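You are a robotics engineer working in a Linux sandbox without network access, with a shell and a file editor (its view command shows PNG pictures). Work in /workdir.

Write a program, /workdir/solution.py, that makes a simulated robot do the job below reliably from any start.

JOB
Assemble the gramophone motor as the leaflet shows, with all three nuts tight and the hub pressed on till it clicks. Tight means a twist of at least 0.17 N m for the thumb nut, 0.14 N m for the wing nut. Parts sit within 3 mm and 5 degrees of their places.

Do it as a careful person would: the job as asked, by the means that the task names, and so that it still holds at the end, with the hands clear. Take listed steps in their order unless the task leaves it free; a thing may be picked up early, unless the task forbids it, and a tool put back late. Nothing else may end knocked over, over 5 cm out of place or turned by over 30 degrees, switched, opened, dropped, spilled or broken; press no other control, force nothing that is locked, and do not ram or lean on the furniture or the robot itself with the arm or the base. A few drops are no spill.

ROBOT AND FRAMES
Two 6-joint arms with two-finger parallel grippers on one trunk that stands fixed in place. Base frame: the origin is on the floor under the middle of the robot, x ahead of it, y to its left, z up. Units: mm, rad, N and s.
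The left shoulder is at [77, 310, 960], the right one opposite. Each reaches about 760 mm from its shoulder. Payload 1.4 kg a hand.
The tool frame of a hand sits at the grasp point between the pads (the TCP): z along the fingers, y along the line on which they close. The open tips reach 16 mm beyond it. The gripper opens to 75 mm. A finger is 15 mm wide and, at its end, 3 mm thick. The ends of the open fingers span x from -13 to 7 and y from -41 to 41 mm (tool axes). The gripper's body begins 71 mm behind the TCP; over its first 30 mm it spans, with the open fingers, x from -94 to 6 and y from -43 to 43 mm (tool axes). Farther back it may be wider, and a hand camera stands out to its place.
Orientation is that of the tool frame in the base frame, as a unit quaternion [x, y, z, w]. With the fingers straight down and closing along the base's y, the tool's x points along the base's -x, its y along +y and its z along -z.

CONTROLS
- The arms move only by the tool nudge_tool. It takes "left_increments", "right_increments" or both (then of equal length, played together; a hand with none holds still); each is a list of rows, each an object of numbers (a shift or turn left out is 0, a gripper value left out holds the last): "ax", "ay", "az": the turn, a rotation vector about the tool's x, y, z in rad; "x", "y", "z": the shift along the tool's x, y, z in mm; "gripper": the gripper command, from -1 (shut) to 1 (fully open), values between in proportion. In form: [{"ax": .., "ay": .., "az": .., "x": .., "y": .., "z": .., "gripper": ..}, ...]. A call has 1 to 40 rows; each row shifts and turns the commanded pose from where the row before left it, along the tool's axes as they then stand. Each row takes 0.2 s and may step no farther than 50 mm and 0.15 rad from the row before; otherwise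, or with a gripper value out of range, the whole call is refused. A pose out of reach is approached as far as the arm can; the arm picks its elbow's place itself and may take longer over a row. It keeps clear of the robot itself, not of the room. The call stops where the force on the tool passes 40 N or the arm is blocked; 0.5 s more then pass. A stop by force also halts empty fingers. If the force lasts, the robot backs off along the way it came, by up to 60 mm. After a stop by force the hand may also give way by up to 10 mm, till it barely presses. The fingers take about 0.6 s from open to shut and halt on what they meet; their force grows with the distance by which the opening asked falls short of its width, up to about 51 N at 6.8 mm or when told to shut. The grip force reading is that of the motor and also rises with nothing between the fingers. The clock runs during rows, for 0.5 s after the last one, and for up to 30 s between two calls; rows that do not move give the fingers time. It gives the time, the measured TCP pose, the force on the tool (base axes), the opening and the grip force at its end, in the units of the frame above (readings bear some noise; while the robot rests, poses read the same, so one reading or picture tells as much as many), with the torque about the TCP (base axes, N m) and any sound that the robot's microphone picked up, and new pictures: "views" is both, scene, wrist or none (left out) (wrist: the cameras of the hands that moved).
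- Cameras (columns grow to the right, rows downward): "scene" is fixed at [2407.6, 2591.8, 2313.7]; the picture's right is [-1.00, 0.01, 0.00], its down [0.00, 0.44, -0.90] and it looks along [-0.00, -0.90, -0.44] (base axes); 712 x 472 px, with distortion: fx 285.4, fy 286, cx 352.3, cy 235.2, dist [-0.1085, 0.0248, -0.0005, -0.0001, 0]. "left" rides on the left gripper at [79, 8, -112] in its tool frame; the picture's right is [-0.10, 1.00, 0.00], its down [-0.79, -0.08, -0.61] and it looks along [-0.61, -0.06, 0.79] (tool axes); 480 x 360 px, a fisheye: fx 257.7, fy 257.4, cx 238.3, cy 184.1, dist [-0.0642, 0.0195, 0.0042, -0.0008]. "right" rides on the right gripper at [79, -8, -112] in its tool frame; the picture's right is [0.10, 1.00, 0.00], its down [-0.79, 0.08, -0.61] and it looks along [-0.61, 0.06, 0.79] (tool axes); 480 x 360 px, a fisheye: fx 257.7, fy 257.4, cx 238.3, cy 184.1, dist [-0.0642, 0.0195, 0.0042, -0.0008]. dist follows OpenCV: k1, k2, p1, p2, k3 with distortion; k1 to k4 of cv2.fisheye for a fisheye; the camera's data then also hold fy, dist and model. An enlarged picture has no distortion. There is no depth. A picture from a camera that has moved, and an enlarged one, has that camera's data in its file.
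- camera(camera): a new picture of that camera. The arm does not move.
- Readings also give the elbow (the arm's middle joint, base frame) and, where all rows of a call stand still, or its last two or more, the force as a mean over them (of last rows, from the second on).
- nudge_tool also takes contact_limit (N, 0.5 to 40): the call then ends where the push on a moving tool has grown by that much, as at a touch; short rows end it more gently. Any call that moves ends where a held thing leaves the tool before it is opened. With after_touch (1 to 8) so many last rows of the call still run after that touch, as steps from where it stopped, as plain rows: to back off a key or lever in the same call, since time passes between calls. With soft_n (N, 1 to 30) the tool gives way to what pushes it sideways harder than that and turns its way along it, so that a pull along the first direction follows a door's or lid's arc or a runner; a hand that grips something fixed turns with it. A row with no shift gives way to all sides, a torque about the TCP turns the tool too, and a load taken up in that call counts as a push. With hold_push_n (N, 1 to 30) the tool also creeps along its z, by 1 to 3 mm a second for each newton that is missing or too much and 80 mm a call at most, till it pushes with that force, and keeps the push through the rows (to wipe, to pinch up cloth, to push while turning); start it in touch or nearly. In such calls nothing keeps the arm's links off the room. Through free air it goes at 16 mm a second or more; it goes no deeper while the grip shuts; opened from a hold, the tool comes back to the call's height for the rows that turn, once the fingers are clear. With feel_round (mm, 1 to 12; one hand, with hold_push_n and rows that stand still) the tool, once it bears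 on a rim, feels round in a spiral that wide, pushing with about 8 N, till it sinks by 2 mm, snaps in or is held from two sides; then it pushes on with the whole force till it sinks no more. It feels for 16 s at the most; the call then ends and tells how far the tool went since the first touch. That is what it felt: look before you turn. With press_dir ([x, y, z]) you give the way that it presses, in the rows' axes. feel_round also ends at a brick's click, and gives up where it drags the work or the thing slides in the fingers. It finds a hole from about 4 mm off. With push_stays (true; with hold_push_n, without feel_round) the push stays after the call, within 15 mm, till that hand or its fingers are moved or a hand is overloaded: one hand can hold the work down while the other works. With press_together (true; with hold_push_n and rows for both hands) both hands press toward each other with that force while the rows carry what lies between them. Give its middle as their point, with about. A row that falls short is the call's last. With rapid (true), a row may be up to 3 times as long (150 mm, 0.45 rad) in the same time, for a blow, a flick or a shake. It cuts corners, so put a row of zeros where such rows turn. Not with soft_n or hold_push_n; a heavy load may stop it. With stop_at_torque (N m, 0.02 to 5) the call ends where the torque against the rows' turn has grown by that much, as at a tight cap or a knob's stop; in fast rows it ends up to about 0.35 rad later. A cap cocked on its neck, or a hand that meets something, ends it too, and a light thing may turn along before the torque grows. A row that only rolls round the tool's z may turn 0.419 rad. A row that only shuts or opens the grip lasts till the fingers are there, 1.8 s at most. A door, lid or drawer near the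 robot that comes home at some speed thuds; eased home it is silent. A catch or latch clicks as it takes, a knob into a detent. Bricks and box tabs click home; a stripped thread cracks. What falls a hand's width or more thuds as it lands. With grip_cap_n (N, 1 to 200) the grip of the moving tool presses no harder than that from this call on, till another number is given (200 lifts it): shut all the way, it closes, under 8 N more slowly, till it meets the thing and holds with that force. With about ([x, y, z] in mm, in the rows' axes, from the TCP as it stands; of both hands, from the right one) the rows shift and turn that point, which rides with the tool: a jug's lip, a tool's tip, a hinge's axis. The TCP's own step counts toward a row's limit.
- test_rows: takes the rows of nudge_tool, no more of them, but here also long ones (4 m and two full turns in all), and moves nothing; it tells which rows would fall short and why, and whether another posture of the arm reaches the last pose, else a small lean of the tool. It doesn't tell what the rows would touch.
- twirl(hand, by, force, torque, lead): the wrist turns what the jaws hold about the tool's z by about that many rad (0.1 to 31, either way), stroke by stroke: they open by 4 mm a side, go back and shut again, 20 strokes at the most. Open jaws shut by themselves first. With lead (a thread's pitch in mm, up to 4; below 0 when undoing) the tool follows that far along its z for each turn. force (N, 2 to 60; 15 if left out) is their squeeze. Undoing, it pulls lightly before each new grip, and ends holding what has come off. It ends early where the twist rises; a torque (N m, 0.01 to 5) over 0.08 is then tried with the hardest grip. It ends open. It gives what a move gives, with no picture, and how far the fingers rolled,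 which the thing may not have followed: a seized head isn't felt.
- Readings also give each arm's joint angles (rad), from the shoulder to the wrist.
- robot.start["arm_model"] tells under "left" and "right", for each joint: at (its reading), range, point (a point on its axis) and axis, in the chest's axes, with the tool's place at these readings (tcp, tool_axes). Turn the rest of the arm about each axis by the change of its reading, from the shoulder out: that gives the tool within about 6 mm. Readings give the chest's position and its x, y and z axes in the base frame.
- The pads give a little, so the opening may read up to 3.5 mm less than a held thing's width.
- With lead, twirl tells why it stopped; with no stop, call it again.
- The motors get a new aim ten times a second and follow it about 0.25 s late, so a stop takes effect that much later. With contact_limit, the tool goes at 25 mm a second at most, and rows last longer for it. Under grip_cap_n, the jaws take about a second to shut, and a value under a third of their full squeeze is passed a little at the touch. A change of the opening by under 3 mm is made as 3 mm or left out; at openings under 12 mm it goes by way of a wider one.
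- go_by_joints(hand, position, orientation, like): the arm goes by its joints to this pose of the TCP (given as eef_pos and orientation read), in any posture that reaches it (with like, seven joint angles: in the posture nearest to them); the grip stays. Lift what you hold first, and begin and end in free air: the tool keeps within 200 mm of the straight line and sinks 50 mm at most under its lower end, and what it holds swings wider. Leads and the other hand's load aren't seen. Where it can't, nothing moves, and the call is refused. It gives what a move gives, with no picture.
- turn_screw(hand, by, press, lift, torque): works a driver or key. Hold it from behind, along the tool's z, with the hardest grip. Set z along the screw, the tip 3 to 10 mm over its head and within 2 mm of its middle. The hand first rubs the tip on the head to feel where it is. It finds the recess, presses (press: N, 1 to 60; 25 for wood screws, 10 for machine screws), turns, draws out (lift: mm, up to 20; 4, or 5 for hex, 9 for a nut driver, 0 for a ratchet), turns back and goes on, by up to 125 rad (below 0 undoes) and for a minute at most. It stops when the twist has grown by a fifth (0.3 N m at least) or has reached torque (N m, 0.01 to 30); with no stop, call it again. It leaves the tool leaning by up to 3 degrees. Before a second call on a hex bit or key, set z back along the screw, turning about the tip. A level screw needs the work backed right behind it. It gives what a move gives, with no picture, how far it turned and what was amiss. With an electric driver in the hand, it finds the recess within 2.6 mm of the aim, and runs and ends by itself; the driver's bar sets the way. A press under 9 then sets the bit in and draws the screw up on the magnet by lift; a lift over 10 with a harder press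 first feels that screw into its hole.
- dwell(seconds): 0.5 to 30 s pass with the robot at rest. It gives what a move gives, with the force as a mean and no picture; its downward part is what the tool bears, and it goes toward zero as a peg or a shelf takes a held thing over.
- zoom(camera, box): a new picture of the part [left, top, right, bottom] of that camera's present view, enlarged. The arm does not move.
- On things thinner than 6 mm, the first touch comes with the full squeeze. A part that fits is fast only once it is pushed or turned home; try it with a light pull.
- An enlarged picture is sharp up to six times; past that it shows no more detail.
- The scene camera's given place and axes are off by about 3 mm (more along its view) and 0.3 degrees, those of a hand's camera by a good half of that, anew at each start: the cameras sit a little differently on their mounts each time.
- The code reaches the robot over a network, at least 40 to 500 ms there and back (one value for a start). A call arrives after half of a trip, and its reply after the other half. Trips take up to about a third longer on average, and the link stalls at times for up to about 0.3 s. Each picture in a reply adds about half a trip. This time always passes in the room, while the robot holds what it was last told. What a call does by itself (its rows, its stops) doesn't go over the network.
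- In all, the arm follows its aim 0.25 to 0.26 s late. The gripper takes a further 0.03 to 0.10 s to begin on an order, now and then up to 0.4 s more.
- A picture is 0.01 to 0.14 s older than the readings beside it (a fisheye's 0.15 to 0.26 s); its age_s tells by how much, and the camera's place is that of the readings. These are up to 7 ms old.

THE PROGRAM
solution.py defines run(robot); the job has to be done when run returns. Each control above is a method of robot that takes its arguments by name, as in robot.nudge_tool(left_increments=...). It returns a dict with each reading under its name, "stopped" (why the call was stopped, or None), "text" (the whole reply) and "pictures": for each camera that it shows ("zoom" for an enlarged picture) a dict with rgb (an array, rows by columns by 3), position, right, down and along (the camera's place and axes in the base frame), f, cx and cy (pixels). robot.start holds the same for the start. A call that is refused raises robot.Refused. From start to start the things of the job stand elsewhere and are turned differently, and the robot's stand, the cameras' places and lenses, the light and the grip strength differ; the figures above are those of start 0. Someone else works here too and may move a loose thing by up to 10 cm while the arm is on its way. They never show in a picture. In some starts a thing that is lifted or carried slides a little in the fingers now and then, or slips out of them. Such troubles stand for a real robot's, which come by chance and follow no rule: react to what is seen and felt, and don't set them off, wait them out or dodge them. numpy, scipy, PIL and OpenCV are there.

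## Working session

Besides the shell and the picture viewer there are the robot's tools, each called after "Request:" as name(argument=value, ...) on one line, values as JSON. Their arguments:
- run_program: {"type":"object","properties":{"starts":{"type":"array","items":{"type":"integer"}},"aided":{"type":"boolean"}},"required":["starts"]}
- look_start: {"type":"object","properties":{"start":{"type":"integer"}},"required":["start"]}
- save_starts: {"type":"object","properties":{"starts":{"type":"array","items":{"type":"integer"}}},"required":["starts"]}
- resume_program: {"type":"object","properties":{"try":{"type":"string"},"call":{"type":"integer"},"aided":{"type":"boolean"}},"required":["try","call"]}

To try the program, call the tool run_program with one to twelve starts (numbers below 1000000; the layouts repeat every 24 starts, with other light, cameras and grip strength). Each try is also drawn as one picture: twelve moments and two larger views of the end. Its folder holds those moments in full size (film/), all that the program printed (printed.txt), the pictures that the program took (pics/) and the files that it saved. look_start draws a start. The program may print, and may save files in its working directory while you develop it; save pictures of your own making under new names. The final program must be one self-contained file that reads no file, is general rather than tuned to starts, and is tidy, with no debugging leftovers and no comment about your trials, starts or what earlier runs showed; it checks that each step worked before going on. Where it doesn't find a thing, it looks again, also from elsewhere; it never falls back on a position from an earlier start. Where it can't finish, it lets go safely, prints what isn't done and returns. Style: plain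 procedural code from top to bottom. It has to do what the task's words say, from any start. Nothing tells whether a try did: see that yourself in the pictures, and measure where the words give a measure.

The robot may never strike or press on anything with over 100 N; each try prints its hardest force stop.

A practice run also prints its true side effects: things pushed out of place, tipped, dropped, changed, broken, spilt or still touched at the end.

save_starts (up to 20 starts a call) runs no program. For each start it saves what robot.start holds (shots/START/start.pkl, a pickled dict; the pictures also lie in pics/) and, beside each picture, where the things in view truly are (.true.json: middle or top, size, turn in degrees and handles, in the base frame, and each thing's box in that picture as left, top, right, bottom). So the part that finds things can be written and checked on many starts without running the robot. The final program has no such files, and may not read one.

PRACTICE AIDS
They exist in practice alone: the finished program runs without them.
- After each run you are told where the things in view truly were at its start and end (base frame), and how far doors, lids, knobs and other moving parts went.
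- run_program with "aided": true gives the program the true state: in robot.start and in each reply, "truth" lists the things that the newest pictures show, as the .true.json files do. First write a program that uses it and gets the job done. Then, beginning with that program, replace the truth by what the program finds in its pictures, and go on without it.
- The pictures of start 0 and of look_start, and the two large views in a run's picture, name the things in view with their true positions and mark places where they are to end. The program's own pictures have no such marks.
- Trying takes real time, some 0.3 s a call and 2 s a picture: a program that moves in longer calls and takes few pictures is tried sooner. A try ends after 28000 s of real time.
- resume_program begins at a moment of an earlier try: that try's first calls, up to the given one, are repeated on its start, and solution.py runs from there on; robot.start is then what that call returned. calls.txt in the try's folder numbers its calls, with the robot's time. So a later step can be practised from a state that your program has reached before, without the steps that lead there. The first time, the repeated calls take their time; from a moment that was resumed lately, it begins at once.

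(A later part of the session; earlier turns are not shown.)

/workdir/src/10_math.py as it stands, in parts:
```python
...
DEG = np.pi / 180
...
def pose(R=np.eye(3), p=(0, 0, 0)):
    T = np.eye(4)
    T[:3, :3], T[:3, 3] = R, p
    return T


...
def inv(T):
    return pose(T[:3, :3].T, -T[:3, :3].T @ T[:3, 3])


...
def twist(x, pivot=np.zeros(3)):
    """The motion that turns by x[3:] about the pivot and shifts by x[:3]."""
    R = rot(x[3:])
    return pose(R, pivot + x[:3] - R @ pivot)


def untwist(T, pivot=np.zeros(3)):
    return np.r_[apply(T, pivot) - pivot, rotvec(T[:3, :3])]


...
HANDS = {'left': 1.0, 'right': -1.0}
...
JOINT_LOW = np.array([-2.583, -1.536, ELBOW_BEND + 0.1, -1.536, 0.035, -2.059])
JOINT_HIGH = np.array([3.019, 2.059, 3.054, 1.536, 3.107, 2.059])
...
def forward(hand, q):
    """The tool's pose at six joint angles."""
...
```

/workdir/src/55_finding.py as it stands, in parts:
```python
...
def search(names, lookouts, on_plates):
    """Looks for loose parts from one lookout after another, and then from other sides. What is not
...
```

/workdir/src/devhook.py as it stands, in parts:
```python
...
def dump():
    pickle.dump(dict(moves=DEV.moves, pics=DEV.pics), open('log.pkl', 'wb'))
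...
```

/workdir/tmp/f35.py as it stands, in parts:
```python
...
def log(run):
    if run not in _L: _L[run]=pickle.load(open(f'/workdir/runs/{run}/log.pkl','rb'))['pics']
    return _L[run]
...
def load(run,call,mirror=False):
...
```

```bash
cd /workdir; cat > tmp/q1.py <<'E'
import pickle,numpy as np,sys
sys.path.insert(0,'.')
src=''.join(open(f'src/{f}').read() for f in ['10_math.py'])
exec(src)
np.set_printoptions(precision=3,suppress=True,linewidth=200)
L=pickle.load(open('runs/038_start80/log.pkl','rb'))
for m in L['moves']:
    if m['call'] in (444,445,446,447,461,462,463,464,465,466,467,468,469,470,471,472,515,516,517,518):
        r=m['rep']; q=np.array(r['right_joint angles'])
        print(m['call'],len(m['args']['right_increments']),q,np.array(r['right_eef_pos']),r['stopped'],r['clock'])
for m in L['moves']:
    if m['call'] in (463,465,466): print(m['rep']['text'][:900]); print()
print(JOINT_LOW,JOINT_HIGH)
E
python3 tmp/q1.py
```

```text
444 6 [0.386 0.7   0.    1.339 0.901 1.583 0.042] [ 468.7 -134.4  860.3] None 700.5
445 6 [ 0.4    0.747  0.     1.267  1.187  1.375 -1.758] [ 469.  -138.1  857.1] None 702.3
446 11 [0.374 0.744 0.    1.274 1.194 1.784 1.843] [ 467.3 -133.9  856.5] None 705.8
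447 11 [ 0.401  0.747  0.     1.269  1.187  1.377 -1.758] [ 469.  -138.   857.1] None 708.8
461 11 [ 0.398  0.756  0.     1.248  1.204  1.365 -1.763] [ 469.5 -136.9  857.8] None 755.3
462 11 [0.368 0.768 0.    1.236 1.23  1.784 1.836] [ 468.  -136.1  856. ] None 758.7
463 11 [ 0.401  0.763  0.     1.237  1.215  1.363 -1.759] [ 468.6 -135.8  857.8] None 761.8
464 11 [0.363 0.768 0.    1.236 1.232 1.787 1.831] [ 468.5 -138.1  856.1] None 765.2
465 11 [ 0.417  0.757  0.     1.239  1.189  1.309 -1.759] [ 467.8 -117.9  859.2] None 768.2
466 11 [0.351 0.759 0.    1.232 1.194 1.838 1.84 ] [ 484.5 -148.3  860. ] None 772.6
467 11 [ 0.4    0.761  0.     1.239  1.216  1.365 -1.761] [ 468.6 -136.6  858.5] None 775.6
468 11 [0.363 0.766 0.    1.236 1.232 1.782 1.833] [ 468.5 -137.6  857.1] None 779.0
469 11 [ 0.415  0.764  0.     1.227  1.194  1.304 -1.763] [ 469.7 -116.4  859.4] None 782.1
470 11 [0.347 0.77  0.    1.222 1.208 1.836 1.841] [ 483.6 -149.2  858.5] None 786.3
471 11 [ 0.415  0.764  0.     1.223  1.185  1.302 -1.768] [ 472.3 -115.5  860. ] None 789.4
472 11 [0.349 0.766 0.    1.222 1.197 1.831 1.84 ] [ 485.9 -147.1  860.1] None 794.0
515 11 [ 0.387  0.808  0.     1.131  1.227  1.347 -1.785] [ 491.6 -128.9  864.4] None 949.6
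516 11 [0.344 0.812 0.    1.134 1.253 1.808 1.827] [ 490.8 -143.6  862.3] None 953.9
517 3 [0.323 0.897 0.    0.962 1.33  1.805 1.808] [ 511.7 -145.6  867.2] None 955.1
518 1 [0.325 0.897 0.    0.958 1.333 1.805 1.808] [ 511.4 -144.8  868.1] None 957.0
clock: 761.8
left_eef_pos: [262.1, 424.8, 993.5]
left_orientation: [0.006, 1.0, 0.013, -0.003]
left_ft_force: [0.9, 0.4, 0.6]
left_wrist_torque: [0.02, 0.0, 0.02]
left_finger_gap: 32.0
left_gripper_force: 0.0
left_joint angles: [-0.452, 0.007, 0.0, 1.766, 1.361, 1.597, -0.464]
left_elbow: [79.9, 310.1, 1224.0]
right_eef_pos: [468.6, -135.8, 857.8]
right_orientation: [0.875, -0.472, -0.103, -0.036]
right_ft_force: [1.2, 0.5, -0.5]
right_wrist_torque: [0.05, 0.03, -0.03]
right_finger_gap: 32.1
right_gripper_force: 0.8
right_joint angles: [0.401, 0.763, 0.0, 1.237, 1.215, 1.363, -1.759]
right_elbow: [246.1, -221.2, 1151.0]
right joints allow a turn about the tool's z of: [3.84, -0.175]
chest position: [-0.1, 0.1, 960.1]
chest axes: [[1.0, 0.0, 0.0], [0.0, 1.0, 0.0], [0.0, 0.0, 1.0]]
head pan, tilt: [-0.117, 1.009]

clock: 768.2
left_eef_pos: [262.2, 424.8, 993.5]
left_orientation: [0.006, 1.0, 0.013, -0.003]
left_ft_force: [0.4, -0.3, 0.3]
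left_wrist_torque: [0.03, 0.0, 0.0]
left_finger_gap: 32.0
left_gripper_force: 0.1
left_joint angles: [-0.452, 0.007, 0.0, 1.766, 1.361, 1.597, -0.464]
left_elbow: [79.9, 310.1, 1224.0]
right_eef_pos: [467.8, -117.9, 859.2]
right_orientation: [0.877, -0.463, -0.116, -0.064]
right_ft_force: [4.0, 5.0, 1.3]
right_wrist_torque: [0.02, 0.01, -0.1]
right_finger_gap: 32.0
right_gripper_force: 0.2
right_joint angles: [0.417, 0.757, 0.0, 1.239, 1.189, 1.309, -1.759]
right_elbow: [244.1, -217.9, 1152.0]
right joints allow a turn about the tool's z of: [3.84, -0.175]
chest position: [-0.2, 0.2, 960.1]
chest axes: [[1.0, 0.0, 0.0001], [0.0, 1.0, -0.0001], [-0.0001, 0.0001, 1.0]]
head pan, tilt: [-0.117, 1.009]

clock: 772.6
left_eef_pos: [262.1, 424.8, 993.5]
left_orientation: [0.006, 1.0, 0.013, -0.003]
left_ft_force: [1.3, 0.4, -0.2]
left_wrist_torque: [0.02, 0.0, -0.02]
left_finger_gap: 32.0
left_gripper_force: 0.1
left_joint angles: [-0.452, 0.007, 0.0, 1.766, 1.361, 1.597, -0.464]
left_elbow: [79.9, 310.1, 1224.0]
right_eef_pos: [484.5, -148.3, 860.0]
right_orientation: [0.669, 0.731, -0.081, 0.109]
right_ft_force: [6.5, -0.7, 1.8]
right_wrist_torque: [0.02, 0.1, 0.11]
right_finger_gap: 19.7
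right_gripper_force: 0.0
right_joint angles: [0.351, 0.759, 0.0, 1.232, 1.194, 1.838, 1.84]
right_elbow: [250.0, -231.2, 1151.1]
right joints allow a turn about the tool's z of: [0.175, -4.014]
chest position: [-0.1, -0.0, 960.1]
chest axes: [[1.0, 0.0, 0.0], [0.0, 1.0, 0.0001], [0.0, -0.0001, 1.0]]
head pan, tilt: [-0.117, 1.009]

[-2.583 -1.536  0.34  -1.536  0.035 -2.059] [3.019 2.059 3.054 1.536 3.107 2.059]
```

```bash
cd /workdir; cat > tmp/q2.py <<'E'
import pickle,numpy as np,sys
exec(open('src/10_math.py').read())
np.set_printoptions(precision=1,suppress=True,linewidth=200)
run,a,b=sys.argv[1],int(sys.argv[2]),int(sys.argv[3])
L=pickle.load(open(f'runs/{run}/log.pkl','rb'))
A={}
for m in L['moves']:
    r=m['rep']
    for h in HANDS:
        T=pose(forward(h,np.delete(r[h+'_joint angles'],2))[:3,:3],r[h+'_eef_pos'])
        rows=m['args'].get(h+'_increments')
        if h not in A: 
            A[h]=T; continue
        if not rows: continue
        for w in rows:
            A[h]=A[h]@twist(np.array([w.get(k,0) for k in ('x','y','z','ax','ay','az')]))
        if a<=m['call']<=b:
            d=untwist(T@inv(A[h]),A[h][:3,3]); print(m['call'],h,len(rows),'read-cmd',d[:3],d[3:]/DEG,'F',np.array(r[h+'_ft_force']),{k:v for k,v in m['args'].items() if 'incr' not in k},r['stopped'] and r['stopped'][:30])
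        if r['stopped']: A[h]=T
E
python3 tmp/q2.py 038_start80 438 470; python3 tmp/q2.py 038_start80 514 545
```

```text
438 right 1 read-cmd [6.4 2.5 2.6] [-0.3 -0.3 -0. ] F [-0.5 -0.3 -0.3] {} None
439 right 6 read-cmd [ 6.9  4.5 -2.4] [-0.3 -0.2 -0.1] F [-0.8 -0.1 -0.9] {} None
442 right 3 read-cmd [8.  3.3 4.1] [ 0.  -0.8 -0. ] F [-6.9 -2.  -1.4] {} None
444 right 6 read-cmd [8.9 3.  4.3] [-0.2 -0.8  0.1] F [ 3.   1.6 -0.1] {} None
445 right 6 read-cmd [8.2 2.5 2.3] [-0.2 -0.6 -0.2] F [-5.8 -2.  -0.4] {'rapid': True} None
446 right 11 read-cmd [4.2 3.3 2. ] [-0.4  0.   0.5] F [-2.   0.3 -0.1] {'rapid': True, 'stop_at_torque': 0.1} None
447 right 11 read-cmd [8.2 2.6 2.3] [-0.4 -0.5 -0.2] F [-7.2 -1.9 -0.7] {'rapid': True} None
448 right 11 read-cmd [4.3 2.9 2. ] [-0.2  0.2  0.4] F [ 0.1  0.1 -0.3] {'rapid': True, 'stop_at_torque': 0.1} None
449 right 11 read-cmd [8.8 1.3 3.2] [-0.1 -0.6 -0. ] F [-5.7 -2.4 -1.1] {'rapid': True} None
450 right 11 read-cmd [4.1 4.2 2.1] [-0.1  0.4  0.5] F [-5.9 -1.6  0.6] {'rapid': True, 'stop_at_torque': 0.1} None
451 right 11 read-cmd [8.1 2.8 4.2] [-0.3 -0.6 -0.1] F [-6.8 -1.7 -1.3] {'rapid': True} None
452 right 11 read-cmd [4.9 2.5 3.4] [-0.1  0.3  0.3] F [ 0.7 -0.3  1.1] {'rapid': True, 'stop_at_torque': 0.1} None
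453 right 11 read-cmd [9.  2.8 2.4] [-0.2 -0.4 -0.2] F [-6.4 -1.8  0. ] {'rapid': True} None
454 right 11 read-cmd [4.7 1.9 1.5] [-0.3  0.7  0.5] F [-2.1 -0.4  0.2] {'rapid': True, 'stop_at_torque': 0.1} None
455 right 11 read-cmd [8.6 2.4 3.2] [ 0.1 -0.1 -0.1] F [-6.4 -2.4 -0.7] {'rapid': True} None
456 right 11 read-cmd [4.5 3.3 2.1] [-0.2  0.9  0.6] F [-2.   0.8  1.3] {'rapid': True, 'stop_at_torque': 0.1} None
457 right 11 read-cmd [8.9 1.7 3.4] [ 0.1 -0.1 -0.2] F [-6.7 -1.6  0.5] {'rapid': True} None
458 right 11 read-cmd [4.3 3.9 2.1] [-0.   0.9  0.4] F [-1.9  0.1 -0.1] {'rapid': True, 'stop_at_torque': 0.1} None
459 right 11 read-cmd [8.5 2.9 3.5] [ 0.  -0.3 -0.2] F [0.6 0.8 0.3] {'rapid': True} None
460 right 11 read-cmd [4.8 2.4 2.1] [-0.2  0.9  0.2] F [2.4 0.7 1.9] {'rapid': True, 'stop_at_torque': 0.1} None
461 right 11 read-cmd [8.7 3.7 3. ] [ 0.2 -0.  -0.1] F [ 3.7  0.9 -0.2] {'rapid': True} None
462 right 11 read-cmd [4.9 1.1 1.5] [-0.8  1.3  0.6] F [-6.1 -2.5  0.9] {'rapid': True, 'stop_at_torque': 0.1} None
463 right 11 read-cmd [7.8 4.8 3. ] [ 0.1  0.4 -0.2] F [ 1.2  0.5 -0.5] {'rapid': True} None
464 right 11 read-cmd [ 5.4 -0.9  1.6] [-1.   1.4  0.6] F [-1.5 -0.2  0.1] {'rapid': True, 'stop_at_torque': 0.1} None
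465 right 11 read-cmd [ 7.  22.7  4.4] [3.6 0.1 0.6] F [4.  5.  1.3] {'rapid': True} None
466 right 11 read-cmd [ 21.4 -11.1   5.5] [-2.7 -2.5 -0.5] F [ 6.5 -0.7  1.8] {'rapid': True, 'stop_at_torque': 0.1} None
467 right 11 read-cmd [7.8 4.  3.7] [ 0.   0.4 -0.1] F [-1.  -0.5  0. ] {'rapid': True} None
468 right 11 read-cmd [ 5.4 -0.4  2.6] [-0.7  1.4  0.4] F [-1.  -0.3 -0.4] {'rapid': True, 'stop_at_torque': 0.1} None
469 right 11 read-cmd [ 8.9 24.2  4.6] [3.9 0.2 0.7] F [2.3 4.7 1. ] {'rapid': True} None
470 right 11 read-cmd [ 20.5 -12.    4. ] [-2.9 -1.6 -0.7] F [-5.4 -4.3 -1.1] {'rapid': True, 'stop_at_torque': 0.1} None
514 right 11 read-cmd [28.6 -1.7  7.4] [-0.5 -1.2  0.1] F [-2.3 -1.9  0.5] {'rapid': True, 'stop_at_torque': 0.1} None
515 right 11 read-cmd [30.8 11.7  9.6] [ 2.2 -2.1  0.5] F [-6.8 -0.2 -1.3] {'rapid': True} None
516 right 11 read-cmd [27.7 -6.4  7.8] [-1.4 -1.  -0.2] F [6.2 0.2 1.8] {'rapid': True, 'stop_at_torque': 0.1} None
517 right 3 read-cmd [24.4  0.1  7.4] [ 0.2 -0.7 -0.2] F [-4.  -1.  -0.6] {} None
518 right 1 read-cmd [24.1  0.9  8.3] [ 0.3 -0.7 -0.1] F [-0.3 -0.5 -0.7] {} None
519 right 7 read-cmd [ 12.   -5.  -13.1] [-0.5  0.7 -0.1] F [-2.1 -1.4 -0.7] {} None
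520 right 12 read-cmd [ 13.8  -3.2 -12.5] [-0.8  0.8 -0. ] F [ 3.7 -1.4  2.3] {} None
521 left 9 read-cmd [ 1.3 -0.1  2.3] [-0.3 -0.1 -0.7] F [ 2.7 -1.4  0.2] {} None
523 left 5 read-cmd [ 3.4 -2.1  2. ] [-0.4 -0.5 -0.8] F [ 1.8 -0.6  0.6] {} None
525 left 2 read-cmd [ 2.3 -1.   1. ] [-0.1 -0.5 -0.5] F [ 0.4 -0.2  0.8] {} None
526 left 3 read-cmd [ 6.4 -1.3  5.2] [-0.4 -1.3 -0.7] F [0.1 0.  3.1] {} None
527 left 1 read-cmd [ 4.2 -0.2  5. ] [-0.2 -0.7 -0.8] F [ 0.7 -0.4  4.1] {} None
528 left 7 read-cmd [ 0.9  0.9 -3.1] [ 0.   0.2 -0.7] F [0.1 0.2 0. ] {} None
529 left 10 read-cmd [-1.4  1.3  2.8] [-0.3 -0.1 -0.2] F [ 6.1 -5.4  1.6] {} None
532 left 3 read-cmd [-1.4  1.2 -2.8] [ 0.1  0.1 -0.4] F [-6.6  5.1 -2.3] {} None
534 left 1 read-cmd [-0.6  1.9  1. ] [-0.  -0.  -0.2] F [ 1.6 -1.7  0.1] {} None
535 left 1 read-cmd [-0.8  1.1  1.1] [ 0.  -0.1 -0.4] F [ 5.6 -4.9  0.1] {} None
536 left 6 read-cmd [ 2.8 -1.3  8.7] [-0.7 -1.3 -0.5] F [-0.7  2.1 -0.1] {} None
537 left 3 read-cmd [ 5.4 -3.9 14.6] [-1.4 -2.2 -0.6] F [-4.9  4.2  3.1] {} None
540 left 7 read-cmd [ 0.3  1.9 -3.1] [ 0.2  0.2 -0.5] F [-0.1  0.5 -2.1] {} None
541 left 2 read-cmd [ 0.  -0.4  0.7] [-0.  -0.2 -0.9] F [-0.2 -1.4 -0.3] {} None
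542 left 2 read-cmd [-0.9  0.2  0.9] [-0.  -0.2 -0.7] F [-2.9  2.5 -1.2] {} None
543 left 1 read-cmd [-1.5  0.2  1.2] [-0.1 -0.3 -0.7] F [-1.4  0.1  0.4] {} None
544 left 1 read-cmd [-0.9 -0.1  1.4] [-0.1 -0.2 -0.6] F [-6.6  5.1 -0.8] {} None
545 left 6 read-cmd [ 2.8 -2.8 11.2] [-1.1 -1.1 -0.6] F [ 2.7 -2.1  3.6] {} None
```

```bash
cd /workdir; cat > tmp/q3.py <<'E'
import re,glob,sys,numpy as np
np.set_printoptions(precision=1,suppress=True,linewidth=220)
for d in sorted(glob.glob('runs/%s_start*'%sys.argv[1])):
    cur=None;seq=[]
    for l in list(open(d+'/printed.txt'))+['TURN end']:
        if 'TURN' in l:
            if cur and seq:
                dn=[s for s in seq if s[0]<0 and not s[2]]; up=[s for s in seq if s[0]>0]
                if len(dn)>3:
                    k=min(len(dn),10)
                    a=np.mean([s[1] for s in dn[:2]],0); b=np.mean([s[1] for s in dn[k-2:k]],0)
                    c=np.mean([s[1] for s in up[:2]],0); e=np.mean([s[1] for s in up[k-2:k]],0)
                    print(d[-7:],cur[:22].ljust(22),'n',len(dn),'dn',b-a,'up',e-c,'max',np.abs([s[1][:2] for s in seq[:2*k+1]]).max())
            cur=l.split('TURN')[1].strip();seq=[]
        m=re.search(r'swing to (-?\d+) at (-?\d+).*stop (\w+) miss \[(.*?)\]',l)
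        if m: seq.append((int(m[1]),np.array(m[4].split(),float),m[3]=='True'))
E
python3 tmp/q3.py 038
```

```text
start72 left thumb nut left re n 10 dn [-1.1 -0.7  1.1 -0.1 -0.4  0.1] up [-1.8  0.2  1.1 -0.  -0.2 -0.1] max 3.3
start72 right thumb nut right  n 10 dn [-0.3 -0.1  0.9  0.3  0.   0. ] up [ 0.9 -1.  -0.2  0.1 -0.1  0. ] max 4.3
start76 left thumb nut right r n 10 dn [-0.5  1.4  0.5  0.3 -0.4  0.2] up [-0.5 -0.9 -0.6 -0.2 -0.2  0. ] max 2.3
start76 right thumb nut right  n 10 dn [ 0.8  0.4 -0.3  0.2  0.   0. ] up [ 1.  -0.8 -1.2 -0.1  0.2  0. ] max 3.6
start76 wing nut right reach 1 n 14 dn [-0.2  1.4  0.1  0.3 -0.2  0. ] up [-1.1  1.9 -1.6 -0.1 -0.1  0. ] max 3.0
start77 left thumb nut left re n 10 dn [ 0.2  0.5  1.1  0.1 -0.2  0. ] up [-1.7 -0.6  0.6 -0.   0.1  0. ] max 2.3
start77 right thumb nut right  n 10 dn [-0.3 -0.1 -2.2 -0.   0.   0. ] up [-0.2  0.1 -1.7 -0.1  0.   0. ] max 4.4
start77 wing nut right reach 1 n 12 dn [ 0.8  0.1 -1.2  0.   0.1  0. ] up [ 1.6 -0.9 -2.3  0.2  0.1  0. ] max 3.4
start78 left thumb nut left re n 10 dn [ 0.3  0.4 -1.2 -0.1  0.1 -0. ] up [-0.3 -0.4 -1.5  0.1 -0.1  0.1] max 2.4
start78 right thumb nut right  n 10 dn [ 0.3 -1.3 -2.   0.1 -0.4  0.1] up [-1.8  0.3 -2.4 -0.1 -0.2 -0.1] max 3.1
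start78 wing nut left reach 10 n 11 dn [ 0.2  1.5 -1.6  0.7 -0.3 -0. ] up [-1.3 -1.6 -1.4 -0.1  0.1  0. ] max 9.3
start79 left thumb nut left re n 10 dn [-0.2  0.   0.5 -0.2 -0.6  0.2] up [-1.1  0.5  0.5 -0.2 -0.1 -0.1] max 4.6
start79 right thumb nut right  n 10 dn [-0.2 -0.8  0.2 -0.1 -0.3  0.1] up [-0.9  0.2  0.2  0.2 -0.2  0. ] max 4.3
start79 wing nut left reach 10 n 14 dn [-2.7 -1.4 -1.3 -0.3  0.3  0.1] up [ 0.2  1.4 -1.9 -0.2  0.   0. ] max 4.0
start80 left thumb nut left re n 10 dn [ 1.4  0.5  0.1  0.3 -0.  -0. ] up [ 3.5 -1.3 -0.   0.  -0.2 -0.1] max 4.7
start80 right thumb nut right  n 36 dn [-1.   3.   0.5  0.6 -1.2  0.3] up [-0.  -1.8 -0.7 -0.5 -0.8 -0.1] max 20.6
start80 wing nut left reach 97 n 11 dn [-0.2 -0.2  1.3  0.2 -0.1  0. ] up [ 0.7  0.2  0.6  0.  -0.2  0. ] max 2.0
start81 left thumb nut left re n 10 dn [-0.9  0.  -0.3 -0.7  0.2  0.1] up [-0.8  1.6  0.2  0.1  0.1  0. ] max 4.2
start81 right thumb nut right  n 10 dn [ 0.2  0.1 -0.9 -0.1  0.   0.1] up [ 0.   0.  -1.1 -0.2  0.1  0.1] max 2.6
start81 wing nut left reach 10 n 11 dn [-0.4  0.6 -3.2  0.1  0.2 -0.1] up [ 0.6 -0.1 -1.9  0.2  0.2  0. ] max 4.9
start82 left thumb nut left re n 10 dn [ 0.3  0.  -1.6  0.2 -0.  -0.1] up [ 1.4 -0.8 -1.4 -0.2 -0.   0. ] max 2.9
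start82 right thumb nut right  n 10 dn [-0.4  1.1  0.4  0.  -0.4  0.1] up [-0.1 -0.2  0.   0.  -0.2 -0. ] max 5.7
start82 wing nut left reach 90 n 14 dn [-1.2 -2.1  2.  -0.3  0.   0.1] up [1.6 0.7 0.7 0.1 0.  0. ] max 2.9
start83 left thumb nut left re n 10 dn [-0.5 -0.8 -1.1 -0.3 -0.2  0.1] up [-0.3  1.6 -1.6  0.  -0.1  0. ] max 3.8
start83 right thumb nut right  n 10 dn [ 0.2  0.1 -0.5  0.3  0.   0. ] up [ 1.  -0.6 -0.6  0.2 -0.1 -0.1] max 7.1
start83 wing nut left reach 10 n 11 dn [0.2 0.4 0.1 0.3 0.1 0. ] up [-0.4 -0.4 -0.4  0.3 -0.   0. ] max 2.1
start84 left thumb nut left re n 10 dn [ 0.4 -0.1  0.8 -0.3  0.3 -0.1] up [-0.   0.  -0.5  0.1 -0.2 -0.1] max 4.0
start84 right thumb nut right  n 10 dn [ 0.7  0.3  2.5 -0.2  0.4 -0.1] up [ 0.9  1.4  1.9 -0.2  0.1  0.1] max 3.2
start84 wing nut right reach 1 n 13 dn [ 0.7 -0.7 -2.8  0.2  0.3 -0.1] up [ 1.6  0.4 -0.5  0.1 -0.4 -0.1] max 2.4
start86 left thumb nut left re n 10 dn [ 0.2 -0.4  0.1  0.  -0.2  0. ] up [-0.5 -0.6 -0.1 -0.1  0.1  0. ] max 1.8
start86 right thumb nut right  n 10 dn [-0.1  0.2 -0.8 -0.2  0.2 -0.1] up [ 1.2  0.2 -0.5 -0.1  0.   0. ] max 5.6
start86 wing nut left reach 10 n 11 dn [-0.3 -0.2  0.1 -0.3 -0.1  0.1] up [-0.7  0.6  0.   0.1 -0.1  0. ] max 8.1
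start93 left thumb nut left re n 10 dn [ 0.9 -0.1  1.4 -0.2  0.2  0.1] up [0.3 0.9 1.5 0.1 0.2 0.1] max 2.7
start93 right thumb nut right  n 10 dn [-0.2  0.1 -2.1  0.1  0.1  0. ] up [ 0.3 -1.1 -1.6  0.1  0.1  0. ] max 2.6
start93 wing nut left reach 10 n 12 dn [-0.9  0.2  1.8  0.2  0.2 -0.1] up [-0.9 -0.2 -0.1 -0.   0.2  0. ] max 3.8
```

```bash
cd /workdir; cat > tmp/q4.py <<'E'
import pickle,numpy as np,sys
exec(open('src/10_math.py').read())
np.set_printoptions(precision=1,suppress=True,linewidth=200)
run=sys.argv[1]
L=pickle.load(open(f'runs/{run}/log.pkl','rb'))
def go(ds,dr,show=False):
    A={};out=[];n={h:0 for h in HANDS}
    for m in L['moves']:
        r=m['rep']
        for h in HANDS:
            T=pose(forward(h,np.delete(r[h+'_joint angles'],2))[:3,:3],r[h+'_eef_pos'])
            rows=m['args'].get(h+'_increments')
            if h not in A: 
                A[h]=T; continue
            if not rows: continue
            for w in rows:
                x=np.array([w.get(k,0) for k in ('x','y','z','ax','ay','az')]); n[h]+=1
                x=np.r_[x[:3].round(ds),x[3:].round(dr)]
                A[h]=A[h]@twist(x)
            d=untwist(T@inv(A[h]),A[h][:3,3])
            if abs(T[1,3])>400 and abs(T[2,3]-990)<25 and abs(T[0,3]-260)<25: out.append((m['call'],h,n[h],d))
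            if r['stopped']: A[h]=T; n[h]=0
    return out
for o in go(7,7): print(o[0],o[1],o[2],o[3][:3],o[3][3:]/DEG)
for ds,dr in ((7,7),(1,7),(0,7),(7,3),(7,2),(1,3),(2,3),(2,4),(1,4)):
    print(ds,dr,[ (o[3][:3]) for o in go(ds,dr) if o[0]==int(sys.argv[2])])
E
python3 tmp/q4.py 038_start80 520
```

```text
24 left 87 [ 1.2 -2.6 -3.9] [ 0.1  0.1 -0.1]
52 right 88 [ 6.9  1.1 -0.4] [-0.3 -0.5  0. ]
55 left 111 [ 2.  -2.2 -1.8] [-0.3  0.   0. ]
58 right 108 [3.6 2.2 0.2] [-0.2 -0.2 -0.3]
133 left 306 [-0.3 -4.5 -2.9] [0.1 0.1 0.2]
289 right 571 [6.3 2.8 0.5] [-0.2 -0.5 -0.1]
384 left 21 [ 5.1  3.3 -0.9] [ 0.  -0.3 -0.7]
520 right 1513 [ 13.8  -3.2 -12.5] [-0.8  0.8 -0. ]
687 left 135 [ 4.  -1.4  4.5] [-0.   0.1 -0.5]
7 7 [array([ 13.8,  -3.2, -12.5])]
1 7 [array([ -3.7,  -0.8, -17.4])]
0 7 [array([ 11.1, 137. , -10.1])]
7 3 [array([18.1, -3.3, -4.4])]
7 2 [array([ -82.5,  -51.5, -148.5])]
1 3 [array([ 0.8, -0.6, -9.7])]
2 3 [array([17.8, -3.3, -4.1])]
2 4 [array([ 13.4,  -2.7, -11.4])]
1 4 [array([ -3.8,  -0.4, -16.6])]
```

```bash
cd /workdir; cat > tmp/q5.py <<'E'
import pickle,numpy as np,sys,glob
exec(open('src/10_math.py').read())
np.set_printoptions(precision=2,suppress=True,linewidth=200)
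D=[]
for f in sorted(glob.glob('runs/03[678]_start*/log.pkl')):
    L=pickle.load(open(f,'rb'))
    for h in HANDS:
        seq=[]
        for m in L['moves']:
            r=m['rep']; rows=m['args'].get(h+'_increments')
            if not rows: continue
            T=pose(forward(h,np.delete(r[h+'_joint angles'],2))[:3,:3],r[h+'_eef_pos'])
            X=np.array([[w.get(k,0) for k in ('x','y','z','ax','ay','az')] for w in rows])
            seq.append((m['call'],X,T,bool(r['stopped']),bool(m['args'].get('rapid'))))
        D.append((f,h,seq))
pickle.dump(D,open('tmp/rows.pkl','wb'))
def go(fn):
    out=[]
    for f,h,seq in D:
        A=None;last=None;n=0;nr=0
        for c,X,T,st,rapid in seq:
            if A is None: A=T;continue
            for x in X: A=A@fn(x); n+=1; nr+=rapid
            d=untwist(T@inv(A),A[:3,3])
            if abs(T[1,3])>400 and abs(T[2,3]-990)<30 and abs(T[0,3]-260)<30 and not st:
                if last is not None: out.append(np.r_[n,nr,d-last])
                last=d;n=nr=0
            if st: A=T;last=None
    return np.array(out)
o=go(twist); print(len(o))
for a,b in ((0,50),(50,150),(150,300),(300,3000)):
    k=(o[:,0]>=a)&(o[:,0]<b); print(a,b,k.sum(),np.sqrt((o[k,2:]**2).mean(0))*[1,1,1,57,57,57])
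for ds,dr in ((7,7),(1,7),(2,7),(7,3),(7,4),(1,3)):
    o=go(lambda x:twist(np.r_[x[:3].round(ds),x[3:].round(dr)])); print(ds,dr,np.sqrt((o[:,2:]**2).mean(0))*[1,1,1,57,57,57])
E
python3 tmp/q5.py
```

```text
184
0 50 80 [1.61 1.34 1.12 0.26 0.27 0.23]
50 150 63 [ 3.39 15.67  6.52  0.64  0.26  0.73]
150 300 16 [ 49.48 115.01   7.91   0.49   1.51  22.74]
300 3000 25 [2.73 2.16 3.12 0.23 0.37 0.25]
7 7 [14.8  35.15  4.68  0.45  0.52  6.72]
1 7 [14.81 35.16  4.71  0.45  0.52  6.72]
2 7 [14.8  35.15  4.67  0.45  0.52  6.72]
7 3 [14.45 35.41  4.86  0.52  0.6   6.74]
7 4 [14.79 35.14  4.65  0.45  0.53  6.72]
1 3 [14.44 35.42  4.85  0.52  0.6   6.74]
```

```bash
cd /workdir; cat >> tmp/q5.py <<'E'
print()
for ds,dr in ((7,7),(1,7),(2,7),(7,3),(7,4),(1,3)):
    o=go(lambda x:twist(np.r_[x[:3].round(ds),x[3:].round(dr)])); k=o[:,0]>300; print(ds,dr,np.sqrt((o[k,2:]**2).mean(0))*[1,1,1,57,57,57])
o=go(twist)
for r in o[(o[:,0]>300)|(abs(o[:,2:5]).max(1)>8)]: print(r[:2].astype(int),r[2:5].round(1),(r[5:]*57).round(1))
E
python3 tmp/q5.py | tail -42
```

```text
150 300 16 [ 49.48 115.01   7.91   0.49   1.51  22.74]
300 3000 25 [2.73 2.16 3.12 0.23 0.37 0.25]
7 7 [14.8  35.15  4.68  0.45  0.52  6.72]
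1 7 [14.81 35.16  4.71  0.45  0.52  6.72]
2 7 [14.8  35.15  4.67  0.45  0.52  6.72]
7 3 [14.45 35.41  4.86  0.52  0.6   6.74]
7 4 [14.79 35.14  4.65  0.45  0.53  6.72]
1 3 [14.44 35.42  4.85  0.52  0.6   6.74]

7 7 [2.73 2.16 3.12 0.23 0.37 0.25]
1 7 [2.73 2.   3.85 0.23 0.37 0.25]
2 7 [2.71 2.17 3.07 0.23 0.37 0.25]
7 3 [4.55 2.55 4.67 0.67 0.53 0.5 ]
7 4 [2.81 2.17 2.93 0.24 0.39 0.24]
1 3 [4.13 2.49 4.94 0.67 0.53 0.5 ]
[563   0] [-1.5  2.3 -0.8] [-0.2 -0.2  0.5]
[69  0] [ 21.6 123.8  50.4] [-4.7  0.7 -5.4]
[420   0] [-0.8 -2.8  2.1] [-0.2  0.6 -0.4]
[438   0] [ 0.6 -2.8 -0.4] [ 0.3  0.1 -0.2]
[488   0] [ 0.5 -2.8 -2.7] [ 0.2  0.5 -0.2]
[569   0] [-1.5  0.   4. ] [-0.2  0.  -0. ]
[644   0] [2.2 2.5 1.1] [-0.1 -0.6  0.1]
[473   0] [ 4.4 -2.3  1.8] [0.1 0.  0. ]
[416   0] [-0.9  1.5 -0.2] [ 0.1 -0.   0.2]
[473   0] [-0.1  0.1 -3.6] [-0.1  0.   0.1]
[492   0] [2.5 1.  0.5] [0.2 0.  0.1]
[424   0] [0.8 0.4 1.1] [-0.2 -0.3 -0.3]
[303   0] [2.2 1.6 3.6] [-0.4 -0.1  0.2]
[438   0] [-2.2  0.2 -0.1] [-0.2  0.3 -0.1]
[479   0] [ 2.1 -3.5 -0.1] [ 0.4 -0.4  0.2]
[248   0] [197.8 460.   31.1] [  1.8  -6.  -90.9]
[434   0] [ 0.1  1.7 -0.1] [-0.  -0.4 -0.4]
[505   0] [-4.4  2.  -1.7] [0. 0. 0.]
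[494   0] [ 2.8 -0.1 -1.3] [ 0.  -0.3  0.2]
[463   0] [2.7 0.6 0.3] [-0.  -0.3  0.2]
[942 787] [  7.5  -6.  -13. ] [-0.6  1.3  0. ]
[471   0] [ 1.5 -1.2  0.6] [-0.2 -0.3 -0.5]
[488   0] [ 5.5 -3.4 -2.6] [ 0.  -0.2  0.2]
[428   0] [ 2.2 -0.8 -0.3] [ 0.1  0.1 -0.4]
[440   0] [2.1 0.1 1.2] [ 0.  -0.2  0. ]
[545   0] [ 1.2 -1.2 -0.6] [ 0.4  0.  -0. ]
[437   0] [-0.8  0.3  0.1] [-0.1  0.  -0.2]
```

```bash
cd /workdir; cat > tmp/q6.py <<'E'
import pickle,numpy as np
exec(open('src/10_math.py').read())
np.set_printoptions(precision=1,suppress=True,linewidth=200)
D=pickle.load(open('tmp/rows.pkl','rb'))
for f,h,seq in D:
    A=None;flag=False
    for c,X,T,st,rapid in seq:
        if A is None: A=T;continue
        for x in X: A=A@twist(x)
        d=untwist(T@inv(A),A[:3,3])
        if not st and np.linalg.norm(d[:2])>30 and not flag: print(f,h,c,d[:3],d[3:]/DEG); flag=True
        if st: A=T;flag=False
E
python3 tmp/q6.py | head -30; cat src/70_handling.py
```

```text
runs/037_start49/log.pkl left 628 [ 25.3 -23.9  41.2] [-6.1 -7.  -0.2]
runs/037_start49/log.pkl right 502 [ 34.4 124.5  40.6] [-4.8  0.2 -5.9]
runs/037_start50/log.pkl right 590 [27.6 13.1 27.8] [ 3.3 -7.1 -0. ]
runs/037_start51/log.pkl left 572 [ 34.3 -32.9  57.6] [-8.6 -9.8 -0.2]
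runs/037_start54/log.pkl left 677 [ 27.6 -22.9  47. ] [-6.2 -7.5 -0.6]
runs/037_start55/log.pkl left 672 [ 23.9 -21.9  40.4] [-6.2 -6.5 -0.3]
runs/037_start61/log.pkl left 570 [ 34.  -30.6  55.9] [-8.4 -9.5 -0.2]
runs/037_start63/log.pkl right 574 [31.6 18.3 37.1] [ 5.  -7.7 -0.5]
runs/037_start66/log.pkl left 601 [ 39.3 -25.9  48.2] [ -7.1 -10.6  -0.3]
runs/037_start68/log.pkl left 560 [ 37.1 -36.9  67. ] [-9.7 -8.9 -0.2]
runs/037_start68/log.pkl right 441 [-30.    6.8  79.1] [1.6 4.7 1.2]
runs/038_start72/log.pkl left 472 [-27.3 -60.7  21.2] [  1.5  -5.8 -46.7]
runs/038_start76/log.pkl right 636 [28.2 11.2 26.9] [ 2.7 -7.3 -0.4]
runs/038_start77/log.pkl left 680 [ 21.9 -23.9  43.6] [-6.7 -6.6 -0.6]
runs/038_start78/log.pkl left 582 [ 27.5 -23.3  47.6] [-6.4 -8.3 -0.4]
runs/038_start79/log.pkl left 689 [ 23.4 -23.9  40.9] [-6.3 -7.  -0.5]
runs/038_start80/log.pkl left 679 [ 24.6 -21.7  37.6] [-5.8 -6.3 -0.3]
runs/038_start80/log.pkl right 491 [15.6 25.7  6.4] [ 4.4 -0.2  0.8]
runs/038_start81/log.pkl left 563 [ 23.  -23.1  40.8] [-6.2 -6.9 -0.2]
runs/038_start82/log.pkl left 588 [ 23.  -20.6  36.1] [-5.3 -6.1  0.3]
runs/038_start83/log.pkl left 641 [ 34.5 -30.2  51.1] [-8.1 -9.3 -0.6]
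runs/038_start84/log.pkl left 761 [ 24.6 -26.4  47. ] [-7.  -7.  -0.3]
runs/038_start86/log.pkl left 582 [ 27.  -19.   36.3] [-5.1 -7.3  0.2]
runs/038_start93/log.pkl left 623 [ 25.9 -23.8  42.8] [-6.6 -7.2 -0.1]

# ---------------------------------------------------------------- looking at parts

def blockers_of(name):
    return standing_things([name])


def refit(hand, name, reach, turn=0.0):
    """Looks at a part that lies within reach mm, and so many rad about its axis, of where it was seen.
    Tells whether it is there."""
    thing, blockers = job.things[name], blockers_of(name)
    view = look(hand, middle_of(thing.solid, thing.pose), size_of(thing.solid) + 2 * reach + 15)
    guesses = [thing.pose @ spin(angle) for angle in np.linspace(-turn, turn, 2 * int(turn / 0.06) + 1)]
    guess = sweep(view, thing.solid, guesses, reach, 0.5, blockers)[0]
    spread = (2 + reach / 2, 2 + reach / 2, 1.5, 0.01, 0.01, 0.05 + turn)
    result = fit([view], thing.solid, guess, spread, blockers=blockers, prior=thing.pose)
    if result.score > 0.33:
        thing.pose = nearest_like(thing, result.pose, thing.pose)
    return result.score > 0.33


def refit_held():
    """Measures how the part sits in the fingers. Tells whether it was seen there. A picture tells
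    little about its distance, so it is taken to have stayed in place unless it plainly has not."""
    held, pads = job.held, np.array([0, 0, 10.0])
    thing = job.things[held.name]
    axes = rot([0, np.arctan2(held.pose[0, 2], held.pose[2, 2]), 0])
    m, options = thing.solid, dict(pivot=pads, prior=held.pose, axes=axes)
    view = in_tool_frame(look(held.hand, middle_of(m, tool_pose(held.hand) @ held.pose), size_of(m) + 25))
    free = fit([view], m, held.pose, (3, 0.7, 3, 0.01, 0.1, 0.1), search=2.5, **options)
    if free.score < 0.35:
        tipped = [turned(held.pose, rot([0, angle, 0]), pads) for angle in np.arange(-0.6, 0.61, 0.06)]
        other = best_fit([view], m, sweep(view, m, tipped, 10, 0.6)[:3], (6, 1, 6, 0.02, 0.3, 0.2), **options)
        free = other if other.score > free.score + 0.08 else free
    firm = fit([view], m, free.pose, (0.2, 0.2, 0.2, 0.002, 0.003, 0.1), search=1, **options)
    result = firm if firm.score > free.score - 0.06 else free
    if result.score > 0.25:
        held.pose = nearest_like(thing, result.pose, held.pose)
    return result.score > 0.25


def bed_offset(hand, point, before=None, doubt=1.0):
    """Where the bed truly lies in the frame that the readings give, as seen around a point.
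    before is what a picture from nearly the same place has shown, doubt how many mm that may be off."""
    view, bed = look(hand, point * [0.8, 0.7, 0.6], 220), assembly()
    hiding = standing_things([name for name, thing in job.things.items() if thing.fixed] + ['board'])
    if job.held is not None:
        hiding.append((swollen(job.things[job.held.name].solid, 1.5), view.tool @ job.held.pose))
    if before is not None:
        result = fit([view], bed, before, doubt * np.array([1, 1, 0.7, 0.003, 0.003, 0.006]), pivot=point, blockers=hiding)
        return result.pose if result.score > 0.3 else before
    options = dict(pivot=point, blockers=hiding, search=2.5, prior=np.eye(4))
    guesses = [np.eye(4), sweep(view, bed, [twist(np.r_[0, 0, 0, 0, 0, yaw], point) for yaw in (-0.015, 0, 0.015)], 14, 0.8, hiding)[0]]
    spread = (4, 4, 3, 0.01, 0.01, 0.012)
    result = thorough_fit([view], bed, best_fit([view], bed, guesses, spread, **options).pose, spread, [(0, 4, 0), (4, 0, 0)], **options)
    return result.pose if result.score > 0.3 else np.eye(4)


def over_post(thing, T):
    return np.linalg.norm((T - thing.seat)[:2, 3]) < 8 and T[2, 2] > 0.95


def is_raised(name):
    """Tells whether the part is on its stand or on its post."""
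    return stand_of(name) is not None or over_post(job.things[name], job.things[name].pose)


def upright_on_seat(thing):
    """The part's seat, turned as the part is if that may be any way."""
    return thing.seat if len(thing.likes) == 1 else pose(p=thing.seat[:3, 3]) @ spin(heading(thing.pose))


def still_there(hand, name):
    """Looks at a part from above. Tells whether it lies about as was thought; if not, finds how it lies."""
    thing, before = job.things[name], job.things[name].pose
    middle = middle_of(thing.solid, before)
    if is_raised(name):
        seen = refit(hand, name, 16)
    else:
        result = identify(hand, [name], middle)
        seen = result is not None and (result.merit > LIKELY or alike(thing, result.pose, before, 10, 10 * DEG))
        thing.pose = nearest_like(thing, result.pose, before) if seen else before
    if not seen:
        find_again(name, middle)
    return seen and alike(thing, thing.pose, before, 18, 9 * DEG)


def height_on_post(hand, name):
    """Measures how a part sits on its post. Gives how far it is over its seat, or None if it is not there."""
    thing = job.things[name]
    seat = thing.pose = upright_on_seat(thing)
    place, blockers = bed_offset(hand, seat[:3, 3] + thing.rise * UP) @ seat, blockers_of(name)
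    view = look(hand, middle_of(thing.solid, place), size_of(thing.solid) + 30)
    spread = (0.5, 0.5, 1, 0.005, 0.005, 0.003 + 0.1 * (size_of(thing.solid) < 60))
    results = [fit([view], thing.solid, shift(0, 0, lift) @ place, spread, blockers=blockers, search=1.2)
               for lift in np.arange(0, min(thing.rise, 24), 2.0)]
    best = max(results, key=lambda result: result.score - 0.03 * (result is not results[0]))
    thing.pose = seat @ inv(place) @ best.pose
    return thing.pose[2, 3] - seat[2, 3] if best.score > 0.25 else None


# ---------------------------------------------------------------- taking and putting

def close_on(name, move):
    """Brings the open fingers round the part and shuts them. Tells whether they hold it.
    Tips that are to end on the floor are steered into place a little above it."""
    thing, hand = job.things[name], move.hand
    room = clearance(relief(standing_things([name]), 0), apply(thing.pose @ move.grip, hand_points(gap_of(hand))))
    hover = 2.5 * (room < 1.5)
    goal = shift(0, 0, hover) @ thing.pose @ move.grip
    for _ in range(4):
        steer(hand, goal, gain=0.8)
        miss = abs(miss_of(hand, goal)[:3])
        if miss.max() > 9:
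            return False
        if (miss < (1.5, 1.5, max(1, move.bite / 5))).all():
            break
    if hover:
        steer(hand, goal, drop=hover, push=1.5, stride=3)
    set_gap(hand, 0)
    if not -min(5, move.width / 2) < gap_of(hand) - move.width < 3:
        return False
    within = inv(tool_pose(hand)) @ thing.pose
    closing = (thing.pose[:3, :3].T @ (thing.pose @ move.grip)[:3, 1])
    within = turned(within, turn_onto(within[:3, :3] @ closing, (0, 1, 0)), apply(within, move.centre))
    job.held = SimpleNamespace(hand=hand, name=name, width=move.width, gap=gap_of(hand),
                               pose=shift(0, -apply(within, move.centre)[1], 0) @ within)
    thing.pose = None
    return True


def take(name, move):
    """Grips the part and lifts it. Tells whether that worked."""
    thing, hand, gap = job.things[name], move.hand, move.width + 14
    thing.pose = move.start
    travel(hand, thing.pose @ move.grip @ shift(0, 0, -48), gap=min(gap + 6, FULL_GAP))
    if not still_there(hand, name) or near_trunk(hand, thing.pose @ move.grip, hand_points(min(gap, FULL_GAP)), 0):
        return False
    approach = (30, 5 if gap < FULL_GAP else move.bite + 6)
    glide(hand, [thing.pose @ move.grip @ shift(0, 0, -back) for back in approach], stride=14, gap=gap)
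    if not (refit(hand, name, 4) and close_on(name, move)):
        thing.failures.append(thing.pose @ move.grip)
        open_and_leave(hand, gap)
        return False
    if stand_of(name):
        del job.things[stand_of(name)].load[name]
    glide(hand, [tool_pose(hand), shift(0, 0, 45) @ tool_pose(hand)], stride=9)
    return True


def height_over(hand, goal):
    return -miss_of(hand, goal)[2]


def slack_of(hand):
    """How far the command lies under the one that would just hold the tool where it is."""
    return (aim_for(hand, tool_pose(hand)) - job.aims[hand])[2, 3]


def touch_down(goal, rise, depth):
    """Lowers the held part squarely till it is depth mm on its post or bears on something. Tells if it went on."""
    hand = job.held.hand
    for _ in range(6):
        steer(hand, level_with(hand, goal), drop=np.clip(height_over(hand, goal) - rise - 2.5, 0.3, 6))
        if slack_of(hand) > 14:
            return False
        if np.linalg.norm(miss_of(hand, goal)[:2]) < 0.7 and height_over(hand, goal) < rise + 5:
            break
    steer(hand, level_with(hand, goal), drop=np.clip(height_over(hand, goal) - rise + depth, 3, 12), push=1.5, stride=3)
    if rise - depth < height_over(hand, goal) < rise - 1.2:
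        steer(hand, tool_pose(hand), push=1.5, stride=3)
    return height_over(hand, goal) < rise - depth


def thread_on(seat, bed):
    """Brings the held part onto its post. Gives the tool's pose for the seat, or None if it did not go on.
    Where a small part bears on the tip, both are equally far from the camera, so a picture shows the miss."""
    held, hand, thing = job.held, job.held.hand, job.things[job.held.name]
    tip, small = seat[:3, 3] + thing.rise * UP, size_of(thing.solid) < 150
    doubt, depth = 1.0 if small else 0.3, np.clip((thing.rise - thing.thread) / 3, 3, 7)
    above = shift(0, 0, thing.rise + 9) @ bed @ seat @ inv(held.pose)
    if np.linalg.norm(miss_of(hand, above)[:2]) > 3 and height_over(hand, above) > 7:
        steer(hand, level_with(hand, above), gain=0.8)
    steer(hand, above, gain=0.8)
    bed = bed_offset(hand, tip, bed, doubt)
    place, gain = bed @ seat, 1.0
    ray = unit(tip - apply(tool_pose(hand), mount_of(hand)[:3, 3]))
    ahead = unit(ray * [1, 1, 0])
    for along, across in ((0, 0), (0, 0), (1.3, 0), (-1.3, 0), (0, 0), (0, 1.3), (0, -1.3), (2.6, 0), (-2.6, 0)):
        offset = along * ahead + across * np.cross(UP, ahead)
        goal = pose(p=offset) @ place @ inv(held.pose)
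        if touch_down(goal, thing.rise, depth):
            return goal
        refit_held()
        T = tool_pose(hand) @ held.pose
        miss = untwist(shift(0, 0, thing.rise) @ bed_offset(hand, tip, bed, doubt) @ seat @ inv(T), T[:3, 3])
        if miss[2] > -8:
            miss[:3] += offset - small * np.clip(miss[2] / ray[2], -5, 5) * ray
            height = small * np.clip(T[2, 3] - place[2, 3] - thing.rise + 0.5, -2, 3)
            place = twist(np.r_[gain * np.clip(miss[:2], -4, 4), height, 0, 0, gain * miss[5]], place[:3, 3]) @ place
            gain = 0.6
        glide(hand, [tool_pose(hand), shift(0, 0, 12 + 5 * (not small)) @ tool_pose(hand)], stride=5)
    return None


def wiggle(hand, point, turn):
    """Rocks the hand a little about a point, and turns it to and fro about the upright there."""
    A, pivot = job.aims[hand], apply(job.read_poses[hand] @ inv(tool_pose(hand)), point)
    phases = np.arange(1, 9) * np.pi / 4
    send(hand, [twist(np.r_[0, 0, 0, 0.012 * out[:2], turn * out[1]], pivot) @ A for out in spokes(phases)] + [A])


def lower(goal):
    """Lowers the held part along its post till it bears. Tells how far it is then above the goal."""
    hand = job.held.hand
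    if height_over(hand, goal) > 1.5:
        glide(hand, [level_with(hand, goal), goal], stride=6, push=1.5)
    for push in (3, 5, 7):
        if height_over(hand, goal) < 2:
            break
        send(hand, steps_between(job.aims[hand], aim_for(hand, goal, push), 4))
        if height_over(hand, goal) > 2:
            wiggle(hand, apply(tool_pose(hand), job.held.pose[:3, 3]), 0.1 if is_round(job.things[job.held.name]) else 0.01)
    return height_over(hand, goal)


def put(name, seat):
    """Threads the held part onto its post and lowers it till it bears. Tells whether it may be let go."""
    thing, held, hand = job.things[name], job.held, job.held.hand
    aside = -55 if name == 'bridge' else 0
    hand_there = apply(seat @ inv(held.pose), hand_points(gap_of(hand)))
    over = max(thing.rise + 14, 6 - clearance(relief(standing_things(), 8), hand_there))
    travel(hand, shift(aside, 0, over) @ seat @ inv(held.pose))
    refit_held()
    bed = bed_offset(hand, seat[:3, 3] + thing.rise * UP)
    if aside:
        glide(hand, [shift(0, 0, over) @ bed @ seat @ inv(held.pose)], stride=12)
    goal = thread_on(seat, bed)
    if goal is None:
        return False
    if lower(shift(0, 0, thing.thread) @ goal) < max(3.5, thing.rise - thing.thread - 15):
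        return True
    glide(hand, [tool_pose(hand), shift(0, 0, over) @ goal], stride=6)
    return False


def set_down(T):
    """Lowers the held part to the board, about as the pose T says."""
    held, hand = job.held, job.held.hand
    travel(hand, shift(0, 0, 35) @ T @ inv(held.pose))
    refit_held()
    goal = T @ inv(held.pose)
    goal = shift(0, 0, BOARD_TOP - apply(goal, carried_points(hand))[:, 2].min()) @ goal
    steer(hand, shift(0, 0, 5) @ goal, gain=1, stride=8)
    steer(hand, level_with(hand, goal), drop=4 + height_over(hand, goal), stride=3)


def open_and_leave(hand, gap):
    """Eases the hand, sets the fingers and draws them back along their length."""
    glide(hand, [tool_pose(hand)], stride=15)
    set_gap(hand, gap)
    glide(hand, [tool_pose(hand) @ shift(0, 0, -48)], stride=10)


def let_go(T):
    """Opens the fingers just enough, and lifts the hand off the part, which is left at T."""
    held, job.held = job.held, None
    job.things[held.name].pose = T
    open_and_leave(held.hand, held.width + 9)


def drag(name):
    """Draws a part that no grip reaches to a better place, under the shut fingertips."""
    thing = job.things[name]
    planned = thing.pose = on_floor(name, thing.pose)
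    plan = plan_drag(name)
    if plan is None:
        raise Stuck(f'the {name} lies where no grip reaches it')
    hand = plan.hand
    travel(hand, plan.tool @ shift(0, 0, -45), gap=0)
    if not still_there(hand, name):
        return
    start = pose(p=middle_of(thing.solid, thing.pose) - middle_of(thing.solid, planned)) @ plan.tool
    end = pose(p=plan.way) @ start
    glide(hand, [shift(0, 0, 15) @ start], stride=10)
    for height in (9, 5):
        steer(hand, shift(0, 0, height) @ start, gain=0.9)
    steer(hand, level_with(hand, start), drop=height_over(hand, start), push=2.5)
    for _ in range(8):
        way_left = np.linalg.norm(miss_of(hand, end)[:2])
        if way_left < 3 or np.linalg.norm((job.aims[hand] - job.read_poses[hand])[:2, 3]) > 35:
            break
        steer(hand, level_with(hand, end), gain=min(1, 15 / way_left))
    thing.pose = pose(p=(tool_pose(hand) - start)[:3, 3] * [1, 1, 0]) @ thing.pose
    glide(hand, [tool_pose(hand), shift(0, 0, 40) @ tool_pose(hand)], stride=10)


def lay_aside():
    """Sets the held part down as it is, on a free spot of the board."""
    held, thing = job.held, job.things[job.held.name]
    spot = np.r_[free_spots(size_of(thing.solid) / 2, reliefs(held.name)[0])[1 if held.hand == 'left' else 2], 0]
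    T = tool_pose(held.hand) @ held.pose
    T = pose(rot((bearing(held.hand, spot) - bearing(held.hand, T[:3, 3])) * UP) @ T[:3, :3], spot)
    T = lowered(thing.solid, T, BOARD_TOP)
    set_down(T)
    let_go(T)
```

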